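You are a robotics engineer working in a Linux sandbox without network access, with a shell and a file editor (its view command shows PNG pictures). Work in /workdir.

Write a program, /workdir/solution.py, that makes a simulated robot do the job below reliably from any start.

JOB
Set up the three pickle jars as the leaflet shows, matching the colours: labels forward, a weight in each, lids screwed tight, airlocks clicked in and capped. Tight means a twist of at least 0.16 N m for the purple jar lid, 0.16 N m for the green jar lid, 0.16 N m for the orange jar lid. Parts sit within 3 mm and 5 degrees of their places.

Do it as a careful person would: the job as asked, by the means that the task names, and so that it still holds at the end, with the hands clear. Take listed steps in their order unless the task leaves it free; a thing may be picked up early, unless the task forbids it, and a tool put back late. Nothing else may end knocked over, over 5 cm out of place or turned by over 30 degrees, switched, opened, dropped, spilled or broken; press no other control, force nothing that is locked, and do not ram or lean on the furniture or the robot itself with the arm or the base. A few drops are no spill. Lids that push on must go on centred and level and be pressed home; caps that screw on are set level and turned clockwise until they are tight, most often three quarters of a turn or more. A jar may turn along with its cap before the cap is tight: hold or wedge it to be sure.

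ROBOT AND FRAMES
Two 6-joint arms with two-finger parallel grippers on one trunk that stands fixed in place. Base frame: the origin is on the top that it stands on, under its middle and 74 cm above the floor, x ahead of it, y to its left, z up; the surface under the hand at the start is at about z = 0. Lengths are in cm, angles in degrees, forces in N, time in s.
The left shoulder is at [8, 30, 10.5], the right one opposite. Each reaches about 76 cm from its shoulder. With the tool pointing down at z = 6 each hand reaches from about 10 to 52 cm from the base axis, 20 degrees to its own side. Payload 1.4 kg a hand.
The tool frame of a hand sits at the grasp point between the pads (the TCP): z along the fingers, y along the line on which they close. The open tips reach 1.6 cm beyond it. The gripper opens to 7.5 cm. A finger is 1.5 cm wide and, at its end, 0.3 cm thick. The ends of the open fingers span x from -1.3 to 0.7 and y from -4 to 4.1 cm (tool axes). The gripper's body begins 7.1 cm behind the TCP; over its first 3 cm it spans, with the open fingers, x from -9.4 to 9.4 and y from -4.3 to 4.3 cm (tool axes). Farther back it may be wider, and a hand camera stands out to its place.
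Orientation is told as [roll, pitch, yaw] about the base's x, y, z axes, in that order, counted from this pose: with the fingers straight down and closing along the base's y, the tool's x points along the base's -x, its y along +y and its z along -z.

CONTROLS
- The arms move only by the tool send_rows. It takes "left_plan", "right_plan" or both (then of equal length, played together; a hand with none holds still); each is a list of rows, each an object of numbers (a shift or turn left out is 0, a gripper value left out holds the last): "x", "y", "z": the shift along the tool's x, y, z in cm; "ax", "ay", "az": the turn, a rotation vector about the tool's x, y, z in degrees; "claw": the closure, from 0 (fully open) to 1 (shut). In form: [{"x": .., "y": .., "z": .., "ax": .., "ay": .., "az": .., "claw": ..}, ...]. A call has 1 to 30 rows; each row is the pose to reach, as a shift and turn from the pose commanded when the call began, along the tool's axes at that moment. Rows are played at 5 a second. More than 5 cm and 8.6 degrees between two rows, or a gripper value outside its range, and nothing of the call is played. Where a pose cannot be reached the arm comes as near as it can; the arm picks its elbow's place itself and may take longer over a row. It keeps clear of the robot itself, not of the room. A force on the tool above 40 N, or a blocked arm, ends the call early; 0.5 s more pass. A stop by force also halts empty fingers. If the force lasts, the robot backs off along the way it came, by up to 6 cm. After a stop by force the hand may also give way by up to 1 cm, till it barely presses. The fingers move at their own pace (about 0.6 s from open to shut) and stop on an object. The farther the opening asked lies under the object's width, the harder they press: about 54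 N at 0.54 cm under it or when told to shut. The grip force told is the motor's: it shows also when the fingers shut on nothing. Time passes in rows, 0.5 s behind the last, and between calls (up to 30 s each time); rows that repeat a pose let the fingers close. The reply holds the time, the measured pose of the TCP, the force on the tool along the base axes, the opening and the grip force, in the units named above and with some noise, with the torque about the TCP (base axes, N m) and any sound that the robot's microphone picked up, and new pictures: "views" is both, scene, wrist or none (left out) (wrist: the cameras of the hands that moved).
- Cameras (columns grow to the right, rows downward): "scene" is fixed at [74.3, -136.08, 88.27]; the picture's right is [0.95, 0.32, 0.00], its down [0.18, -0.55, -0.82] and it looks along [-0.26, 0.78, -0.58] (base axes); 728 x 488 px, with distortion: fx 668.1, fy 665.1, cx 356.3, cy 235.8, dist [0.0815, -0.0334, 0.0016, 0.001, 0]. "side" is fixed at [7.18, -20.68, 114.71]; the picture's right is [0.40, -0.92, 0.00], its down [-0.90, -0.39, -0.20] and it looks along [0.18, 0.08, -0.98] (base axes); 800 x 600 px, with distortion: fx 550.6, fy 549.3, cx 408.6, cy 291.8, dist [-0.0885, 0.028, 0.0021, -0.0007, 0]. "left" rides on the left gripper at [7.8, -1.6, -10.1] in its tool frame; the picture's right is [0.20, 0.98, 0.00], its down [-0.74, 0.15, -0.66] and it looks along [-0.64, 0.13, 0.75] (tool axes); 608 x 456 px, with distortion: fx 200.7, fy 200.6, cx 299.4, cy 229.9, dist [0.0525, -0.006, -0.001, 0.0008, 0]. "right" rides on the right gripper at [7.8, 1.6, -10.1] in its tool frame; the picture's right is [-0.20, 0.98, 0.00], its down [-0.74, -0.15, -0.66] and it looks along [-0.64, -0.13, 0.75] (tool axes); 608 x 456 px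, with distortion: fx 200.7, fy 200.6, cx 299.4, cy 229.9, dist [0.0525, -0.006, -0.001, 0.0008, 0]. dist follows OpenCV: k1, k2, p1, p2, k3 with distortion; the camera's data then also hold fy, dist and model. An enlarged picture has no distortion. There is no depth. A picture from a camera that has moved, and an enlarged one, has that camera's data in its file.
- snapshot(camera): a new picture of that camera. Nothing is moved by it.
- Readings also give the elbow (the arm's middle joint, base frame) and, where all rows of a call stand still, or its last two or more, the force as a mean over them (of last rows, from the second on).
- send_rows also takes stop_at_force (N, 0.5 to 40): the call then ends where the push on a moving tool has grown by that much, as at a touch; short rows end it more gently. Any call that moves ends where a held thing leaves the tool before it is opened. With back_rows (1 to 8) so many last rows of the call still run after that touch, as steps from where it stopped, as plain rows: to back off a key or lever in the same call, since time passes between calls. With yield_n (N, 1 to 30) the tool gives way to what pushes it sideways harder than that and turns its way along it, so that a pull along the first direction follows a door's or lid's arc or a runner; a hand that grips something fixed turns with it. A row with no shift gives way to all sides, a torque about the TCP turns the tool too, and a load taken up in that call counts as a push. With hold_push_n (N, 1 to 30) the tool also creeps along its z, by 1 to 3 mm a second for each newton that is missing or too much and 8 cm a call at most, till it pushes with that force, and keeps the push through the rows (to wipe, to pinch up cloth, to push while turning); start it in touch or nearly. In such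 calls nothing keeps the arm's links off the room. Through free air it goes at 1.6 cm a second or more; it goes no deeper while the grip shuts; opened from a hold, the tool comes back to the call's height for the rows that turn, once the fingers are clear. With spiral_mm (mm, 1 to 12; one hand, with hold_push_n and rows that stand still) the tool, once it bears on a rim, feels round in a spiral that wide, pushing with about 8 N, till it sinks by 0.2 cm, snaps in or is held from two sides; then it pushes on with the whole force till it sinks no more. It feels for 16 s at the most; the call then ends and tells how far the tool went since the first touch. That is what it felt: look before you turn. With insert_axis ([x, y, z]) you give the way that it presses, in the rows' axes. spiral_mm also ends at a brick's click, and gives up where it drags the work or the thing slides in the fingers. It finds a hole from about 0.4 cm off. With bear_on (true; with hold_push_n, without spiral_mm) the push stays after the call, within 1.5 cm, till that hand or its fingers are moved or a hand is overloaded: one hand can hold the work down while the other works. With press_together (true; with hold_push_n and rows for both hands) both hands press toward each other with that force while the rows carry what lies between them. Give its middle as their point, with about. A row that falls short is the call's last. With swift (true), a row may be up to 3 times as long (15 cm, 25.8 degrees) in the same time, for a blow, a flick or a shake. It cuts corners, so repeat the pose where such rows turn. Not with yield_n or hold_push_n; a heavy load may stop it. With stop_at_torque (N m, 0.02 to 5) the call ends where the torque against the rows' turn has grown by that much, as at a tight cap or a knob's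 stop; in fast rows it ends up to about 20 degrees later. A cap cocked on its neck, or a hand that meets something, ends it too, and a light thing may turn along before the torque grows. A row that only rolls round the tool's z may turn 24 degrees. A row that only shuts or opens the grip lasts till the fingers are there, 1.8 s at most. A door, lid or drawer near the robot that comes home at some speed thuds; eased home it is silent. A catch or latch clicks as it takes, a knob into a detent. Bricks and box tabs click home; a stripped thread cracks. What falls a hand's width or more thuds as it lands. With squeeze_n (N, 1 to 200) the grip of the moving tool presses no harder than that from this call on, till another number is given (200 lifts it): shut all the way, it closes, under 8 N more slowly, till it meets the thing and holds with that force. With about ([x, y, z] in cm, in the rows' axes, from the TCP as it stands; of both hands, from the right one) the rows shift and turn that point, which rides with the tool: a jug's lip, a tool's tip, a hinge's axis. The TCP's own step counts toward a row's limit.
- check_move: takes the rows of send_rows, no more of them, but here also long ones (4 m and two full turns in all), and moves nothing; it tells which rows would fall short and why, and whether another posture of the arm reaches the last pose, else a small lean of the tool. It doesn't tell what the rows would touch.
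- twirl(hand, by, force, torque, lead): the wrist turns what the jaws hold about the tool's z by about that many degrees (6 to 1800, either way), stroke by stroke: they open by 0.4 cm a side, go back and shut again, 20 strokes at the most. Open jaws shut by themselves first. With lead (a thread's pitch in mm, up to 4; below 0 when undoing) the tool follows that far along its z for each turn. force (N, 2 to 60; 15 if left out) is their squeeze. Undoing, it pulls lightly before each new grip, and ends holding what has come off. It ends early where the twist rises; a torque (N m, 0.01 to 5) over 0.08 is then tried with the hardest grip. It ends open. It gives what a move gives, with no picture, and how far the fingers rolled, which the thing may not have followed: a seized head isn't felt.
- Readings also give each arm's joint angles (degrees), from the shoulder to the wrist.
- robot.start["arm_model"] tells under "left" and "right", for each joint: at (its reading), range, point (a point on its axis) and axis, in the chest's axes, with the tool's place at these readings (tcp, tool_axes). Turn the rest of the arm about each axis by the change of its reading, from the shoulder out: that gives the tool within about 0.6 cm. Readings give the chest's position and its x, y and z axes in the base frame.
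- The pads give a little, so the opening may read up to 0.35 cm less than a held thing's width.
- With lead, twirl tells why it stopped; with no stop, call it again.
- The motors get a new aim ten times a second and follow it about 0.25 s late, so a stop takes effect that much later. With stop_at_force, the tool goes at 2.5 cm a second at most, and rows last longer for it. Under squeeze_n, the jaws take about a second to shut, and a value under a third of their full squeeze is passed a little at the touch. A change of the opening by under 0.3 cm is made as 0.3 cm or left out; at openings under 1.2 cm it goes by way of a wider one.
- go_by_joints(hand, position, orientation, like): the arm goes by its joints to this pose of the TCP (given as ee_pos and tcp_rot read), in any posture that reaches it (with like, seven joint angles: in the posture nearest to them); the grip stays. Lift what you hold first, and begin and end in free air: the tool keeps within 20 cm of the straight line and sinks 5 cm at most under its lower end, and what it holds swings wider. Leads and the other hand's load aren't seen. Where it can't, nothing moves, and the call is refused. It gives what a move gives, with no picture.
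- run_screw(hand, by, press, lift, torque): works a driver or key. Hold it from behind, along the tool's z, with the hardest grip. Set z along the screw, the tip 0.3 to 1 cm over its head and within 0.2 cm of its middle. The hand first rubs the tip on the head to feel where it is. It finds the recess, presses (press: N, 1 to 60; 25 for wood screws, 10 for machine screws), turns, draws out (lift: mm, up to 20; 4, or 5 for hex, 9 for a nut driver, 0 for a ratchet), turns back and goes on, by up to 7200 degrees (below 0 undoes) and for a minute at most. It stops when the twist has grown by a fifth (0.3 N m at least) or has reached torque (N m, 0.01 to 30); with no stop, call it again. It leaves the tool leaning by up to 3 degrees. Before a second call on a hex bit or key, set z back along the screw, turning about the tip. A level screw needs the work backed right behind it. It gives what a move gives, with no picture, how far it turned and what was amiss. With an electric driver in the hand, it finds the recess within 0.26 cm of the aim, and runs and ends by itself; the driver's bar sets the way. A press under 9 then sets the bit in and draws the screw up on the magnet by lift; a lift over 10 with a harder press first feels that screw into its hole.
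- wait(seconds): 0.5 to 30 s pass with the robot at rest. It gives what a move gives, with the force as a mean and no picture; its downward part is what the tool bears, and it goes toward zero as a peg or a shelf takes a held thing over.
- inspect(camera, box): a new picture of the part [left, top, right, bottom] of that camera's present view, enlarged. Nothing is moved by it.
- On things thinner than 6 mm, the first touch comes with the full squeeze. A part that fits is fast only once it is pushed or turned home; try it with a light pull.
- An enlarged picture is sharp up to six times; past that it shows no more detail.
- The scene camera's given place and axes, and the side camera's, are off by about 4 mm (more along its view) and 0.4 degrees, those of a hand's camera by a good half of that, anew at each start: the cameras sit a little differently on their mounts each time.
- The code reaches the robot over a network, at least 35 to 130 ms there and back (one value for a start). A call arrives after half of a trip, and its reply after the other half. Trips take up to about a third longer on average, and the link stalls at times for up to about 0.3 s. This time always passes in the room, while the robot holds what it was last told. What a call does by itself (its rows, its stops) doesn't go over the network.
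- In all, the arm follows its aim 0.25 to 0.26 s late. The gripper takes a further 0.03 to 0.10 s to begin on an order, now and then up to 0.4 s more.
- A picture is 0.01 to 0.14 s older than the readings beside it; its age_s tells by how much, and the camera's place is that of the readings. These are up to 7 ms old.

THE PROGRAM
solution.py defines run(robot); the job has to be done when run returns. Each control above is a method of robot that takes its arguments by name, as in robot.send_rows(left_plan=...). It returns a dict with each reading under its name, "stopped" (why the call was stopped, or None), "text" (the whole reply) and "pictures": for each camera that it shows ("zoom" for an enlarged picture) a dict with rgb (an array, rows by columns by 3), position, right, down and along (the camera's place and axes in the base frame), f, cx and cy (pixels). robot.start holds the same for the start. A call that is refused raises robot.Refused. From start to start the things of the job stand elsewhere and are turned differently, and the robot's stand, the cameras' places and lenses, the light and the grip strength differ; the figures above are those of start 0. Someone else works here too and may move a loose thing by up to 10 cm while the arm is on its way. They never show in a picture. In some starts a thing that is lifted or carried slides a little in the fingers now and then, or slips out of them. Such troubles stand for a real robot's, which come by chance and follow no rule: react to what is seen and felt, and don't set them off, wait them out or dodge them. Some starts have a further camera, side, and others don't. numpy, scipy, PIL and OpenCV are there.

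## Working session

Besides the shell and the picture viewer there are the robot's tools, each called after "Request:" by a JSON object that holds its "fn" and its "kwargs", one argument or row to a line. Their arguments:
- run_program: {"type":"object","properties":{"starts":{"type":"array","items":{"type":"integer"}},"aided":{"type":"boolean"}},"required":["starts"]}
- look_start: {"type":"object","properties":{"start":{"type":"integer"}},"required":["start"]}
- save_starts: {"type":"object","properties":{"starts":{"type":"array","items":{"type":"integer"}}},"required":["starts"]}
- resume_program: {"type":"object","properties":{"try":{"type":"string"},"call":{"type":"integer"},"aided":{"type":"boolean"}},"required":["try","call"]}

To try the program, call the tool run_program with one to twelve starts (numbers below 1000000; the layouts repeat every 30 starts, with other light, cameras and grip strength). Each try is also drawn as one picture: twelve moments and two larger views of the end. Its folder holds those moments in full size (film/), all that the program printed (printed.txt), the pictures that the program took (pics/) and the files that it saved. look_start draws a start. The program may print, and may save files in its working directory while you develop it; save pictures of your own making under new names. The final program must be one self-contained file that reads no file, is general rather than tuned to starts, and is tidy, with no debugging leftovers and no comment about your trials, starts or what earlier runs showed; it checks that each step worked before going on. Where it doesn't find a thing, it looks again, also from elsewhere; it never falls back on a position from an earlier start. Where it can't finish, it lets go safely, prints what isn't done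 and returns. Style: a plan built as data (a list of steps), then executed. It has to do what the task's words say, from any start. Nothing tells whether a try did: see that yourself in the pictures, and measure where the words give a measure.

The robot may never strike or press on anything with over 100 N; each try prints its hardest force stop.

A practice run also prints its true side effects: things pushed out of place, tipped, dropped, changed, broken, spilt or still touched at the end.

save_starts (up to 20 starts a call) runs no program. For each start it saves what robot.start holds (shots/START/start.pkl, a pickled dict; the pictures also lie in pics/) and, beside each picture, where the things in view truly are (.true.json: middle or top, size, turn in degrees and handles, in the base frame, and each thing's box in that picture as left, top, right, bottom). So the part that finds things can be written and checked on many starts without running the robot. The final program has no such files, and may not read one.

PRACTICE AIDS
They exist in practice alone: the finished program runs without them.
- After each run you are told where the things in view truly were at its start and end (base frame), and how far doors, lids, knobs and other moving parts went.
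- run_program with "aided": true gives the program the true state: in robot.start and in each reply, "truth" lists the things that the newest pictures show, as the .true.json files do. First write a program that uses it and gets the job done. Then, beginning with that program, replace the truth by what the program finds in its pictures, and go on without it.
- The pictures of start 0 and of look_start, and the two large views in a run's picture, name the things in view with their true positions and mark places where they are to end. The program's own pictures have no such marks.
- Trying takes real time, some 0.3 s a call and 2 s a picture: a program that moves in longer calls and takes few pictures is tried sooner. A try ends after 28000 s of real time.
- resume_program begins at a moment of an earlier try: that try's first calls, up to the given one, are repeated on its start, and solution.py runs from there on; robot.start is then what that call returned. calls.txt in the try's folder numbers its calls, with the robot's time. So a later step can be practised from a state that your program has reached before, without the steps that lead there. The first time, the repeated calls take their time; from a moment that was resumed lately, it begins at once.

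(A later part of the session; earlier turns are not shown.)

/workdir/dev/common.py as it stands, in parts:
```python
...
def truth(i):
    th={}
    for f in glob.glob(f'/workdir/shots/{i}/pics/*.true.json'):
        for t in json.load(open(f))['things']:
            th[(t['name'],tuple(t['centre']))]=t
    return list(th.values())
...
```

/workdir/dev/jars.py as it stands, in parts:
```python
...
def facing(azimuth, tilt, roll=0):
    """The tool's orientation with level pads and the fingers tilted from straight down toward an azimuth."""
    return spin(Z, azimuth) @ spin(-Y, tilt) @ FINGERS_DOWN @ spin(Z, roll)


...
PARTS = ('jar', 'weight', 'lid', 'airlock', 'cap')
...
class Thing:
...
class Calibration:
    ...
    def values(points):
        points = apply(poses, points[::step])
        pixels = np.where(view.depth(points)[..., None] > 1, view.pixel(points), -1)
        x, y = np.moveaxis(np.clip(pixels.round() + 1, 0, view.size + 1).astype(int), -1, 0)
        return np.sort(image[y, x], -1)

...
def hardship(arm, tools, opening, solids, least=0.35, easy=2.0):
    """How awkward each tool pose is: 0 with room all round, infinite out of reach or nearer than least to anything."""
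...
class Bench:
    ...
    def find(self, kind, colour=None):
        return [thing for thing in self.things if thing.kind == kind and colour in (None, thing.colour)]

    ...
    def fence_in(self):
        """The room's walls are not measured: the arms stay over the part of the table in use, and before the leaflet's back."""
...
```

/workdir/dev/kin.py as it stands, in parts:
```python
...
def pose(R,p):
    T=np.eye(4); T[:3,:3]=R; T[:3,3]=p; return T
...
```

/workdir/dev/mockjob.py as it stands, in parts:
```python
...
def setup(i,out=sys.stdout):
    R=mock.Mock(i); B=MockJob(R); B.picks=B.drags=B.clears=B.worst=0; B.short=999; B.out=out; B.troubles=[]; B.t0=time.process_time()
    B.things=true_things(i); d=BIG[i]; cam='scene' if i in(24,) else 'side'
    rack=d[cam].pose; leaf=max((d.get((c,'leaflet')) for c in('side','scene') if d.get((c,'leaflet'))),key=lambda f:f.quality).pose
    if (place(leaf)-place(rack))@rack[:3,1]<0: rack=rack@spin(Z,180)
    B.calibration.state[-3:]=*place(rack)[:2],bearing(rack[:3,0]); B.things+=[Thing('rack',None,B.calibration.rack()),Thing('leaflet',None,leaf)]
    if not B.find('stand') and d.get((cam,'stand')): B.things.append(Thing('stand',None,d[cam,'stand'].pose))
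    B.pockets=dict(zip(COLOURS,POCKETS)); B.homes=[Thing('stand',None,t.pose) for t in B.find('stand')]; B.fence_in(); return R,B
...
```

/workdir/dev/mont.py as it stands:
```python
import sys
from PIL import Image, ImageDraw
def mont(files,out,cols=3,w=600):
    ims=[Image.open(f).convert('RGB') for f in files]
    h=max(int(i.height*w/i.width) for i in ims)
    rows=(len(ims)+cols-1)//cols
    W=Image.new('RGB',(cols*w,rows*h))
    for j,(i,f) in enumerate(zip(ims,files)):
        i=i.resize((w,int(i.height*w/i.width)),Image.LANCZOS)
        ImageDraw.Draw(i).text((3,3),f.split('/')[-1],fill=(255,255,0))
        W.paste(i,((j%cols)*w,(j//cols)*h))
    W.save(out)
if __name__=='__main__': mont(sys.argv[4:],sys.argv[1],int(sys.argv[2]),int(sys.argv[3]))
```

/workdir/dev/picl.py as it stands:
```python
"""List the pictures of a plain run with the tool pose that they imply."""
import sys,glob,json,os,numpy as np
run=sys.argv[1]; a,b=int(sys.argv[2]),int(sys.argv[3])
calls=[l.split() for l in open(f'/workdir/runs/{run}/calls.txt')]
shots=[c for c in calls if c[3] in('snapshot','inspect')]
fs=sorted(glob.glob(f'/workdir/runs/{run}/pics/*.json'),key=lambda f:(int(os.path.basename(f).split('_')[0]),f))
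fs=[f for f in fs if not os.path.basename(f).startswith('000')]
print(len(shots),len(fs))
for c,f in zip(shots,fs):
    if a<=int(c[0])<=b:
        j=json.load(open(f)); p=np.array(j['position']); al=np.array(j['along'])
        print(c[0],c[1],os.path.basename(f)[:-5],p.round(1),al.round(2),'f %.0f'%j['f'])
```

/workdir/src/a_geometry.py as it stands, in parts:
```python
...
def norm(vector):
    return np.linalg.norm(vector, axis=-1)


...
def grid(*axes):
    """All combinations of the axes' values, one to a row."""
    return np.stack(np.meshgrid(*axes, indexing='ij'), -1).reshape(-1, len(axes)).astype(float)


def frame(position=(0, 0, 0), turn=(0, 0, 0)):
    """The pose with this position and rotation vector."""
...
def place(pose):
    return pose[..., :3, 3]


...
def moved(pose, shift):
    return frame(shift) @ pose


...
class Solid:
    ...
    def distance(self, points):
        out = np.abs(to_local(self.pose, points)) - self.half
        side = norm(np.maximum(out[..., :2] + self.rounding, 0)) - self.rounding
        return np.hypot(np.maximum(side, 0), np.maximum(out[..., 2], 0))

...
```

View /workdir/runs/044_start137/film.png

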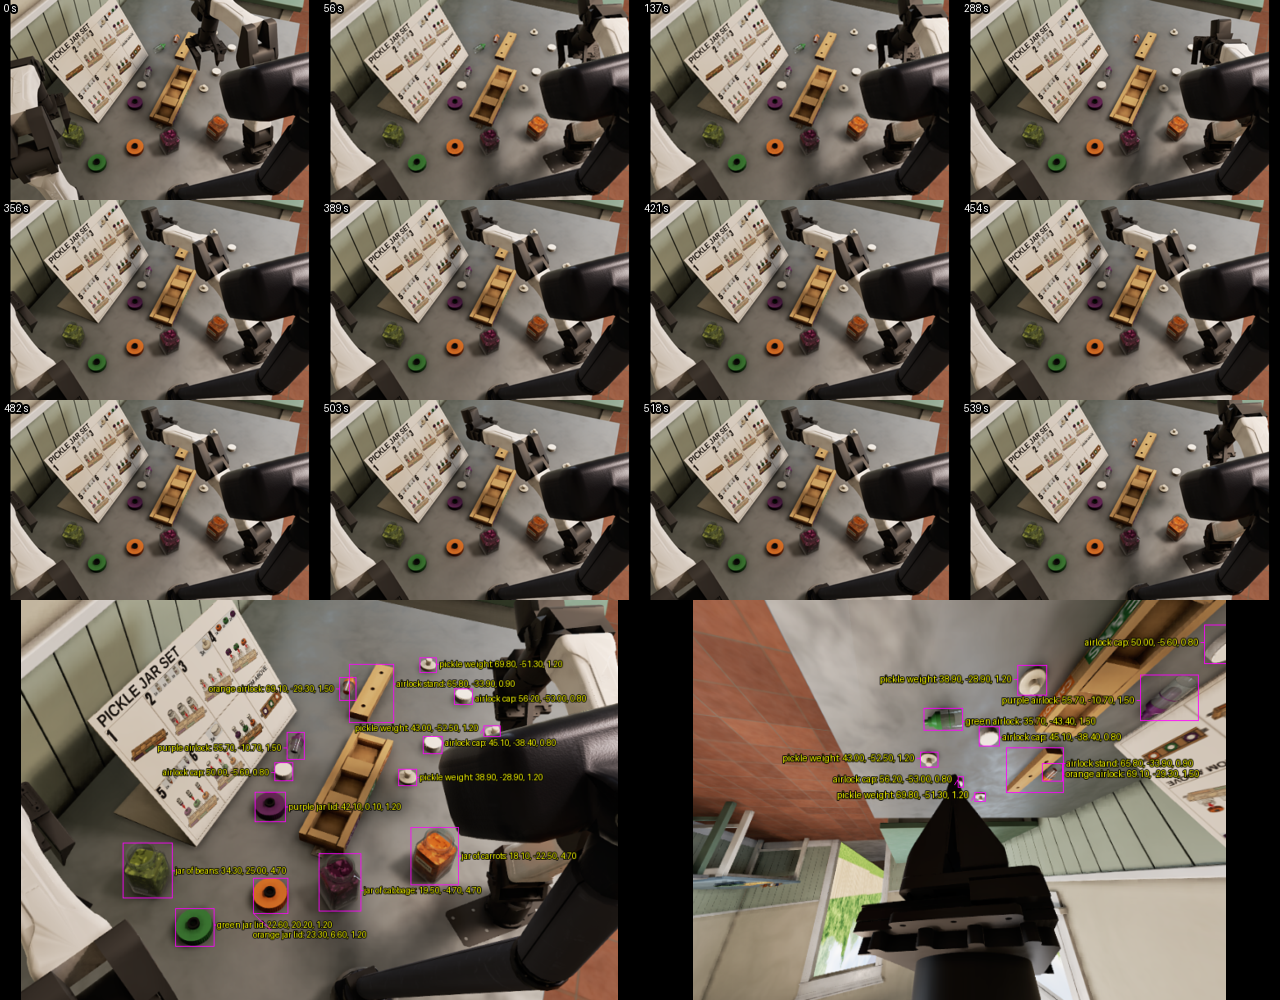

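```bash
cd /workdir/runs/044_start142; python /workdir/dev/picl.py 044_start142 1 3000 > /tmp/p142.txt; head -1 /tmp/p142.txt; grep -n '_left' /tmp/p142.txt | awk -F: '{print $2}' | awk '{k=$4" "$5" "$6" "$7; if(k!=p)print; p=k}' | tail -32; tail -42 calls.txt | tr '\n' ';'; ls film
```

```text
1669 1669
1842 3001.5 1899_left [33.2 28.2 27.4] [ 0.84  0.15 -0.51] f 201
1850 3012.0 1908_left [28.4 15.2 27.7] [ 0.8  -0.29 -0.52] f 201
1880 3052.0 1938_left [28.3 15.2 27.7] [ 0.8  -0.29 -0.52] f 201
1918 3107.5 1976_left [17.4 32.  27.8] [ 0.77  0.45 -0.45] f 201
1944 3148.8 2002_left [17.5 32.  27.8] [ 0.78  0.45 -0.45] f 201
1978 3208.7 2036_left [34.9 15.  22.4] [ 0.83 -0.21 -0.51] f 201
2016 3274.0 2074_left [17.6 32.1 27.8] [ 0.78  0.45 -0.44] f 201
2045 3317.6 2103_left [16.5 25.5 28. ] [ 0.89 -0.09 -0.44] f 201
2081 3375.9 2139_left [12.7 21.2 27.8] [ 0.73 -0.52 -0.44] f 201
2107 3413.1 2165_left [17.4 31.9 28. ] [ 0.78  0.45 -0.44] f 201
2195 3553.1 2253_left [33.4 28.1 27.7] [ 0.85  0.15 -0.51] f 201
2204 3563.8 2262_left [28.5 15.2 27.7] [ 0.8  -0.29 -0.52] f 201
2220 3594.6 2279_left [17.7  6.3 27.6] [ 0.55 -0.66 -0.51] f 201
2224 3600.4 2283_left [10.2  8.2 23.8] [-0.09 -0.93 -0.36] f 201
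2229 3611.0 2288_left [19.9 33.3 21.4] [-0.16  0.84 -0.52] f 201
2231 3613.7 2290_left [16.2 33.3 24. ] [ 0.56  0.51 -0.66] f 201
2237 3620.4 2296_left [16.3 28.3 24. ] [ 0.74  0.15 -0.66] f 201
2242 3625.5 2301_left [14.  23.6 24. ] [ 0.71 -0.24 -0.66] f 201
2253 3646.9 2312_left [ 9.4 20.8 24.2] [ 0.5  -0.57 -0.66] f 201
2263 3659.3 2322_left [ 4.2 24.7 21.6] [ 0.15 -0.84 -0.52] f 201
2277 3686.6 2336_left [20.7  1.2 26.4] [ 0.61 -0.76 -0.2 ] f 201
2282 3693.0 2341_left [12.6 -2.8 26.4] [-0.1  -0.98 -0.18] f 201
2304 3724.8 2363_left [12.6 -2.8 26.3] [-0.1  -0.98 -0.18] f 201
2331 3771.0 2390_left [17.5 31.9 27.8] [ 0.78  0.45 -0.45] f 201
2363 3825.6 2422_left [17.5 31.9 27.9] [ 0.77  0.45 -0.45] f 201
2420 3908.5 2479_left [16.3 25.4 27.9] [ 0.89 -0.08 -0.44] f 201
2448 3944.7 2507_left [12.5 21.1 28.1] [ 0.73 -0.52 -0.44] f 201
2474 3981.5 2533_left [17.6 31.9 27.9] [ 0.78  0.45 -0.44] f 201
2582 4159.0 2641_left [33.2 28.  27.6] [ 0.84  0.15 -0.51] f 201
2590 4169.3 2649_left [28.3 15.3 27.6] [ 0.8  -0.29 -0.52] f 201
2620 4209.7 2680_left [28.4 15.2 27.6] [ 0.8  -0.29 -0.52] f 201
2653 4255.9 2713_left [44.2 33.2 29.1] [ 0.99  0.13 -0.08] f 201
2646 4243.1 s inspect;2647 4245.1 s inspect;2648 4246.8 s inspect;2649 4249.0 s inspect;2650 4251.2 s inspect;2651 4253.1 s inspect;2652 4254.7 s inspect;2653 4255.9 s snapshot;2654 4256.1 s inspect;2655 4257.2 s inspect;2656 4258.6 s inspect;2657 4259.3 s inspect;2658 4260.8 s snapshot;2659 4261.1 s inspect;2660 4264.0 s send_rows;2661 4264.2 s snapshot;2662 4281.4 s send_rows;2663 4283.0 s send_rows;2664 4284.1 s wait;2665 4285.3 s wait;2666 4285.5 s snapshot;2667 4303.0 s send_rows;2668 4304.5 s send_rows;2669 4305.7 s wait;2670 4306.8 s wait;2671 4307.0 s snapshot;2672 4324.3 s send_rows;2673 4326.0 s send_rows;2674 4327.1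 s wait;2675 4328.2 s wait;2676 4328.4 s snapshot;2677 4346.2 s send_rows;2678 4347.8 s send_rows;2679 4348.9 s wait;2680 4350.1 s wait;2681 4350.3 s snapshot;2682 4367.6 s send_rows;2683 4369.3 s send_rows;2684 4370.4 s wait;2685 4371.6 s wait;2686 4375.4 s send_rows;2687 4376.2 s send_rows;00_0s.png
01_208s.png
02_752s.png
03_1404s.png
04_1903s.png
05_2464s.png
06_2852s.png
07_3133s.png
08_3360s.png
09_3757s.png
10_3967s.png
11_4376s.png
```

```bash
cd /workdir/runs/044_start142; tail -14 /tmp/p142.txt; ls pics | sort -n | tail -12 | tr '\n' ' '; cd pics; python /workdir/dev/mont.py /tmp/m.png 3 560 2713_left.png $(ls | grep -E '^27(2[1-9]|3).*png' | sort -n | head -2) ../film/11_4376s.png 000_side.png 000_left.png
```

```text
2651 4253.1 2711_zoom [  70.4 -135.    81. ] [-0.25  0.82 -0.51] f 3902
2652 4254.7 2712_zoom [  70.4 -135.    81. ] [-0.25  0.82 -0.51] f 3921
2653 4255.9 2713_left [44.2 33.2 29.1] [ 0.99  0.13 -0.08] f 201
2654 4256.1 2714_zoom [44.2 33.2 29.1] [ 0.99  0.13 -0.08] f 1135
2655 4257.2 2715_zoom [44.2 33.2 29.1] [ 0.99  0.13 -0.08] f 1192
2656 4258.6 2716_zoom [44.2 33.2 29.1] [ 0.99  0.13 -0.08] f 627
2657 4259.3 2717_zoom [44.2 33.2 29.1] [ 0.99  0.14 -0.08] f 1104
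2658 4260.8 2718_right [ 16.3 -32.8  27.7] [ 0.82 -0.42 -0.38] f 201
2659 4261.1 2719_zoom [ 16.3 -32.8  27.7] [ 0.82 -0.42 -0.38] f 1172
2661 4264.2 2721_side [ 47.7  -4.8 113.9] [-0.1  -0.17 -0.98] f 635
2666 4285.5 2726_side [ 47.7  -4.8 113.9] [-0.1  -0.17 -0.98] f 635
2671 4307.0 2731_side [ 47.7  -4.8 113.9] [-0.1  -0.17 -0.98] f 635
2676 4328.4 2736_side [ 47.7  -4.8 113.9] [-0.1  -0.17 -0.98] f 635
2681 4350.3 2741_side [ 47.7  -4.8 113.9] [-0.1  -0.17 -0.98] f 635
2719_zoom.json 2719_zoom.png 2721_side.json 2721_side.png 2726_side.json 2726_side.png 2731_side.json 2731_side.png 2736_side.json 2736_side.png 2741_side.json 2741_side.png 
```

View /tmp/m.png

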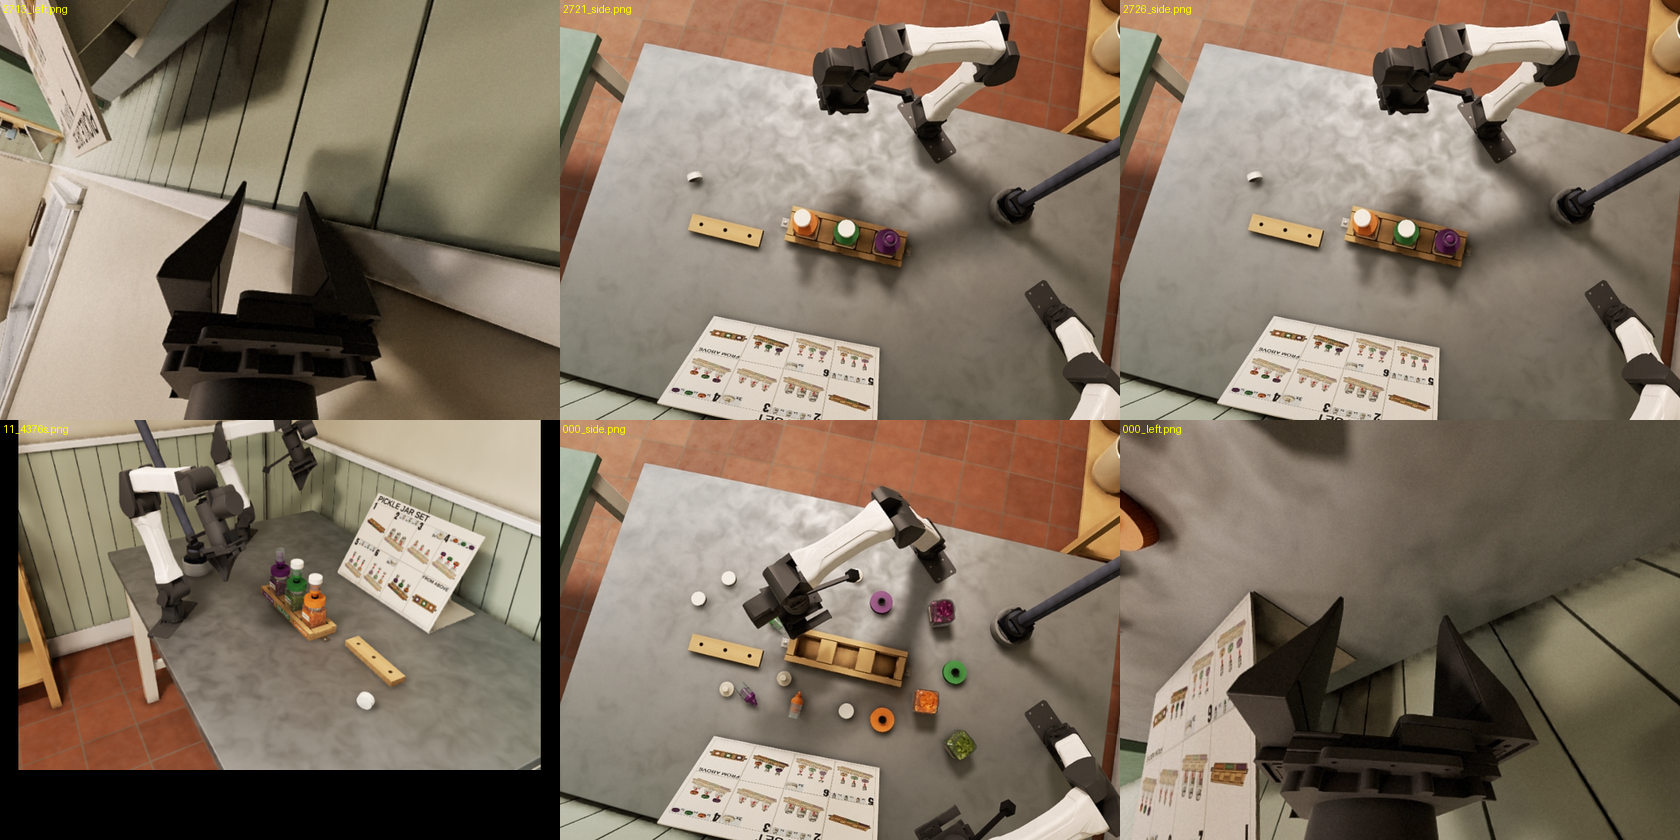

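```bash
cd /workdir/dev; cat mockjob.py; cat > t2.py <<'E'
from common import *
import numpy as np
for i in range(30):
    T=truth(i); T=T if isinstance(T,list) else list(T.values())
    print(i,type(T[0]),T[0]) if i==0 else None
E
python t2.py | cut -c1-400
```

```text
import sys,time; sys.path.insert(0,'/workdir/dev')
from harness import *
from jars import *
import mock, common, jars
BIG=pickle.load(open('/workdir/dev/big.pkl','rb'))
YAWS=pickle.load(open('/workdir/dev/yaws.pkl','rb'))
def true_things(i):
    th=[]
    for j in [i]+([i+30] if i<10 else []):
      for t in common.truth(j):
        if (YAWS.get((i,t['name']),t['yaw'])-t['yaw'])%180==90: t=dict(t,yaw=YAWS[i,t['name']])
        x=from_truth(t)
        if x.kind=='leaflet': continue
        if not any(o.kind==x.kind and o.colour==x.colour and norm(o.middle-x.middle)<1 for o in th): th.append(x)
    return th
class MockJob(Job):
    def say(s,*a): print(*a,file=s.out,flush=True)
    def measure(s,arm,thing,doubt=1.0): return thing.pose
    def measure_held(s,arm): return True
    def sight_rack(s,arm): return s.calibration.rack()
    def review(s,*a): pass
    def search(s): pass
    def seek_large(s,*a): return True
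    def read_label(s,jar): return 0
    def confirm(s,*a): pass
    def off_centre(s,arm,w): return place(w.pose),None
    def find_cocked(s,*a): return None
    def neck_offset(s,*a): return None
    def under_lid(s,colour):
        w=s.fitted('weight',colour); arm=s.arm_for(w.middle); s.engage(arm); out=[]
        for turn in (-50,50):
            s.face(arm,w.middle,7,bearing(w.middle-BASES[arm.hand])+turn,40); out.append(to_local(w.pose,place(arm.camera)).round(0))
        s.say('   under',arm.hand,*out); s.checked=getattr(s,'checked',0)+1
        return 0.3*(s.checked==2)
    def sink(s,arm,seat): super().sink(arm,seat); return True
    def pick(s,thing,move):
        s.say('   pick',thing,move.arm.hand,'cost %.1f'%move.cost,'final' if move.final else 'via',thing.middle,'->',place(move.end),'tilts',180-lean(move.tools)); s.picks+=1; s.worst=max(s.worst,move.cost)
        return super().pick(thing,move)
    def drag(s,thing,drag):
        s.say('   drag',thing,drag.arm.hand,'cost %.1f'%drag.cost,thing.middle,drag.gain); s.drags+=1
        return super().drag(thing,drag)
    def clear_for(s,thing,action,blockers):
        s.say('   clear for',thing,[str(b) for b in blockers]); s.clears+=1
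        return super().clear_for(thing,action,blockers)
    def stroke(s,arm,lid,point):
        t=super().stroke(arm,lid,point); s.say('   stroke',arm.hand,len(t)*5,'tilt %.0f'%(180-lean(t[0]))); s.short=min(s.short,len(t)*5); return t
    def attempt(s,action):
        def act():
            try: return action()
            except Trouble as e: s.say('   !!',e); s.troubles.append(str(e)); raise
        s.say(getattr(action,'func',action).__name__,getattr(action,'args',''),'calls',s.robot.calls,'cpu %.0f'%(time.process_time()-s.t0))
        return super().attempt(act)
def grip(arm,thing,squeeze,width=None): arm.set_opening(width or thing.shape.grip_width)
def bear(arm,most): arm.snaps+=1
ofollow=Arm.follow
def follow(arm,tools,**o):
    if 'stop_at_torque' in o:
        arm.k=getattr(arm,'k',0)+1
        if arm.k%4 in(3,0): return 'torque'
    return ofollow(arm,tools,**o)
Arm.squeeze=lambda arm,force: None
Arm.grip=grip; Arm.bear_down=bear; Arm.follow=follow
def setup(i,out=sys.stdout):
    R=mock.Mock(i); B=MockJob(R); B.picks=B.drags=B.clears=B.worst=0; B.short=999; B.out=out; B.troubles=[]; B.t0=time.process_time()
    B.things=true_things(i); d=BIG[i]; cam='scene' if i in(24,) else 'side'
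    rack=d[cam].pose; leaf=max((d.get((c,'leaflet')) for c in('side','scene') if d.get((c,'leaflet'))),key=lambda f:f.quality).pose
    if (place(leaf)-place(rack))@rack[:3,1]<0: rack=rack@spin(Z,180)
    B.calibration.state[-3:]=*place(rack)[:2],bearing(rack[:3,0]); B.things+=[Thing('rack',None,B.calibration.rack()),Thing('leaflet',None,leaf)]
    if not B.find('stand') and d.get((cam,'stand')): B.things.append(Thing('stand',None,d[cam,'stand'].pose))
    B.pockets=dict(zip(COLOURS,POCKETS)); B.homes=[Thing('stand',None,t.pose) for t in B.find('stand')]; B.fence_in(); return R,B
def one(i):
    with open(f'/tmp/mock{i}.txt','w') as out:
        try:
            R,B=setup(i,out); miss=B.missing()
            for kind,colour in miss: B.things.append(Thing(kind,colour,resting(Thing(kind,colour,np.eye(4)),np.array([[20.+7*len(B.missing()),-45]]),[0])[0,0]))
            B.engage(B.arms['right'])
            with contextlib.redirect_stdout(out): ok=B.execute(B.plan())
            r=f'{i} {"ok" if ok else "FAIL"} missing {len(miss)} calls {R.calls} rows {R.rows} cpu {time.process_time()-B.t0:.0f} picks {B.picks} drags {B.drags} clears {B.clears} worst {B.worst:.1f} stroke {B.short} left {B.arms["left"].calibrated} {B.troubles[:3]}'
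        except Exception as e:
            import traceback; traceback.print_exc(file=out); r=f'{i} EXC {e!r}'
    print(r,flush=True)
if __name__=='__main__':
    from multiprocessing import Pool
    ids=[int(a) for a in sys.argv[1:]] or range(30)
    with Pool(2) as p: list(p.imap_unordered(one,ids))
0 <class 'dict'> {'name': 'jar of cabbage', 'centre': [8.0, 10.7, 4.7], 'size': [5.6, 5.6, 9.4], 'yaw': 140.0, 'tilt': 0, 'foot_top_z': [0.0, 9.4]}
```

```bash
cd /workdir/dev; cat > t2.py <<'E'
from mockjob import *
# depth of parts against the back wall that rack + leaflet + arms give
for i in range(30):
    R,B=setup(i); parts=[t for t in B.things if t.kind in (*PARTS,'stand')]; full=B.walls[-1]
    B.things=B.find('rack')+B.find('leaflet'); B.fence_in(); w=B.walls[-1]
    print(i,'least gap of a part to the back wall %.1f'%min(w.distance(t.middle) for t in parts),'wall moved by parts %.1f'%norm(place(full.pose)-place(w.pose)),end=' | ' if i%2==0 else '\n')
# jar near the base
R,B=setup(2); arm=B.arms['right']; arm.calibrated=True
for r,yaw in ((10.4,-167),(10.4,-140),(9,-167),(12,-167),(12,-130),(14,-130)):
  jar=Thing('jar','purple',frame([6+r*np.cos(.26),-30+r*np.sin(.26),0],yaw*Z))
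  solids=B.solids(arm,[t for t in B.things])
  for z in (4.8,6.1):
    az,ti=grid((0,90,180,270),np.arange(-30,31,5)).T
    tools=jar.pose@frame(z*Z)@facing(az,ti)@frame(-Z)
    c=np.array([hardship(arm,moved(tools,h*Z),7.5,solids) for h in (0,3.5,7)])
    print(r,yaw,z,[(int(a),int(t),c[:,k].round(1).tolist()) for k,(a,t) in enumerate(zip(az,ti)) if np.isfinite(c[0,k])])
E
OMP_NUM_THREADS=1 python t2.py | cut -c1-420
```

```text
0 least gap of a part to the back wall 34.8 wall moved by parts 0.0 | 1 least gap of a part to the back wall 26.5 wall moved by parts 0.0
2 least gap of a part to the back wall 23.7 wall moved by parts 0.0 | 3 least gap of a part to the back wall 21.7 wall moved by parts 0.0
4 least gap of a part to the back wall 32.6 wall moved by parts 0.0 | 5 least gap of a part to the back wall 26.4 wall moved by parts 0.0
6 least gap of a part to the back wall 18.7 wall moved by parts 0.0 | 7 least gap of a part to the back wall 28.5 wall moved by parts 0.0
8 least gap of a part to the back wall 16.8 wall moved by parts 0.0 | 9 least gap of a part to the back wall 29.2 wall moved by parts 0.0
10 least gap of a part to the back wall 25.8 wall moved by parts 0.0 | 11 least gap of a part to the back wall 30.9 wall moved by parts 0.0
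12 least gap of a part to the back wall 25.7 wall moved by parts 0.0 | 13 least gap of a part to the back wall 22.5 wall moved by parts 0.0
14 least gap of a part to the back wall 18.2 wall moved by parts 0.0 | 15 least gap of a part to the back wall 22.0 wall moved by parts 0.0
16 least gap of a part to the back wall 22.6 wall moved by parts 0.0 | 17 least gap of a part to the back wall 17.0 wall moved by parts 0.0
18 least gap of a part to the back wall 33.5 wall moved by parts 0.0 | 19 least gap of a part to the back wall 30.4 wall moved by parts 0.0
20 least gap of a part to the back wall 21.8 wall moved by parts 0.0 | 21 least gap of a part to the back wall 23.0 wall moved by parts 0.0
22 least gap of a part to the back wall 31.3 wall moved by parts 0.0 | 23 least gap of a part to the back wall 26.3 wall moved by parts 0.0
24 least gap of a part to the back wall 19.3 wall moved by parts 0.0 | 25 least gap of a part to the back wall 19.9 wall moved by parts 0.0
26 least gap of a part to the back wall 24.9 wall moved by parts 0.0 | 27 least gap of a part to the back wall 19.8 wall moved by parts 0.0
28 least gap of a part to the back wall 27.0 wall moved by parts 0.0 | 29 least gap of a part to the back wall 33.9 wall moved by parts 0.0
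10.4 -167 4.8 []
10.4 -167 6.1 []
10.4 -140 4.8 []
10.4 -140 6.1 []
9 -167 4.8 []
9 -167 6.1 []
12 -167 4.8 []
12 -167 6.1 [(90, 20, [3.8, inf, inf]), (90, 25, [3.6, inf, inf]), (270, 25, [3.8, inf, inf])]
12 -130 4.8 [(90, 0, [2.6, 0.5, 1.1]), (90, 5, [3.4, 1.2, 1.0])]
12 -130 6.1 [(90, -10, [2.6, 0.8, inf]), (90, -5, [1.2, 0.7, inf]), (90, 0, [1.1, 0.6, inf]), (90, 5, [2.5, 0.9, inf])]
14 -130 4.8 [(90, -10, [2.1, 1.2, inf]), (90, -5, [1.3, 1.0, 1.0]), (90, 0, [1.7, 0.9, 0.9]), (90, 5, [2.2, 1.1, 0.8]), (90, 10, [3.0, 1.5, 0.7]), (90, 15, [3.7, 1.7, 1.0])]
14 -130 6.1 [(90, -20, [1.8, 1.0, inf]), (90, -15, [1.3, 0.9, inf]), (90, -10, [1.3, 0.7, inf]), (90, -5, [1.2, 0.5, inf]), (90, 0, [1.4, 0.4, inf]), (90, 5, [1.8, 0.3, 1.1]), (90, 10, [2.5, 0.7, 1.0]), (90, 15, [3.0, 1.0, 1.0])]
```

```bash
cd /workdir; ls; wc -l src/*
```

```text
dev
pics
runs
shots
solution.py
src
src_028
src_029
src_031
src_035
src_036
src_038
src_039
src_040
src_041
src_043
src_044
start0
   175 src/a_geometry.py
   110 src/b_robot.py
   122 src/c_things.py
   301 src/d_vision.py
   163 src/e_finding.py
   206 src/f_arm.py
   324 src/g_planning.py
   212 src/h_bench.py
   302 src/i_finder.py
   225 src/j_handling.py
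   422 src/k_job.py
  2562 total
```

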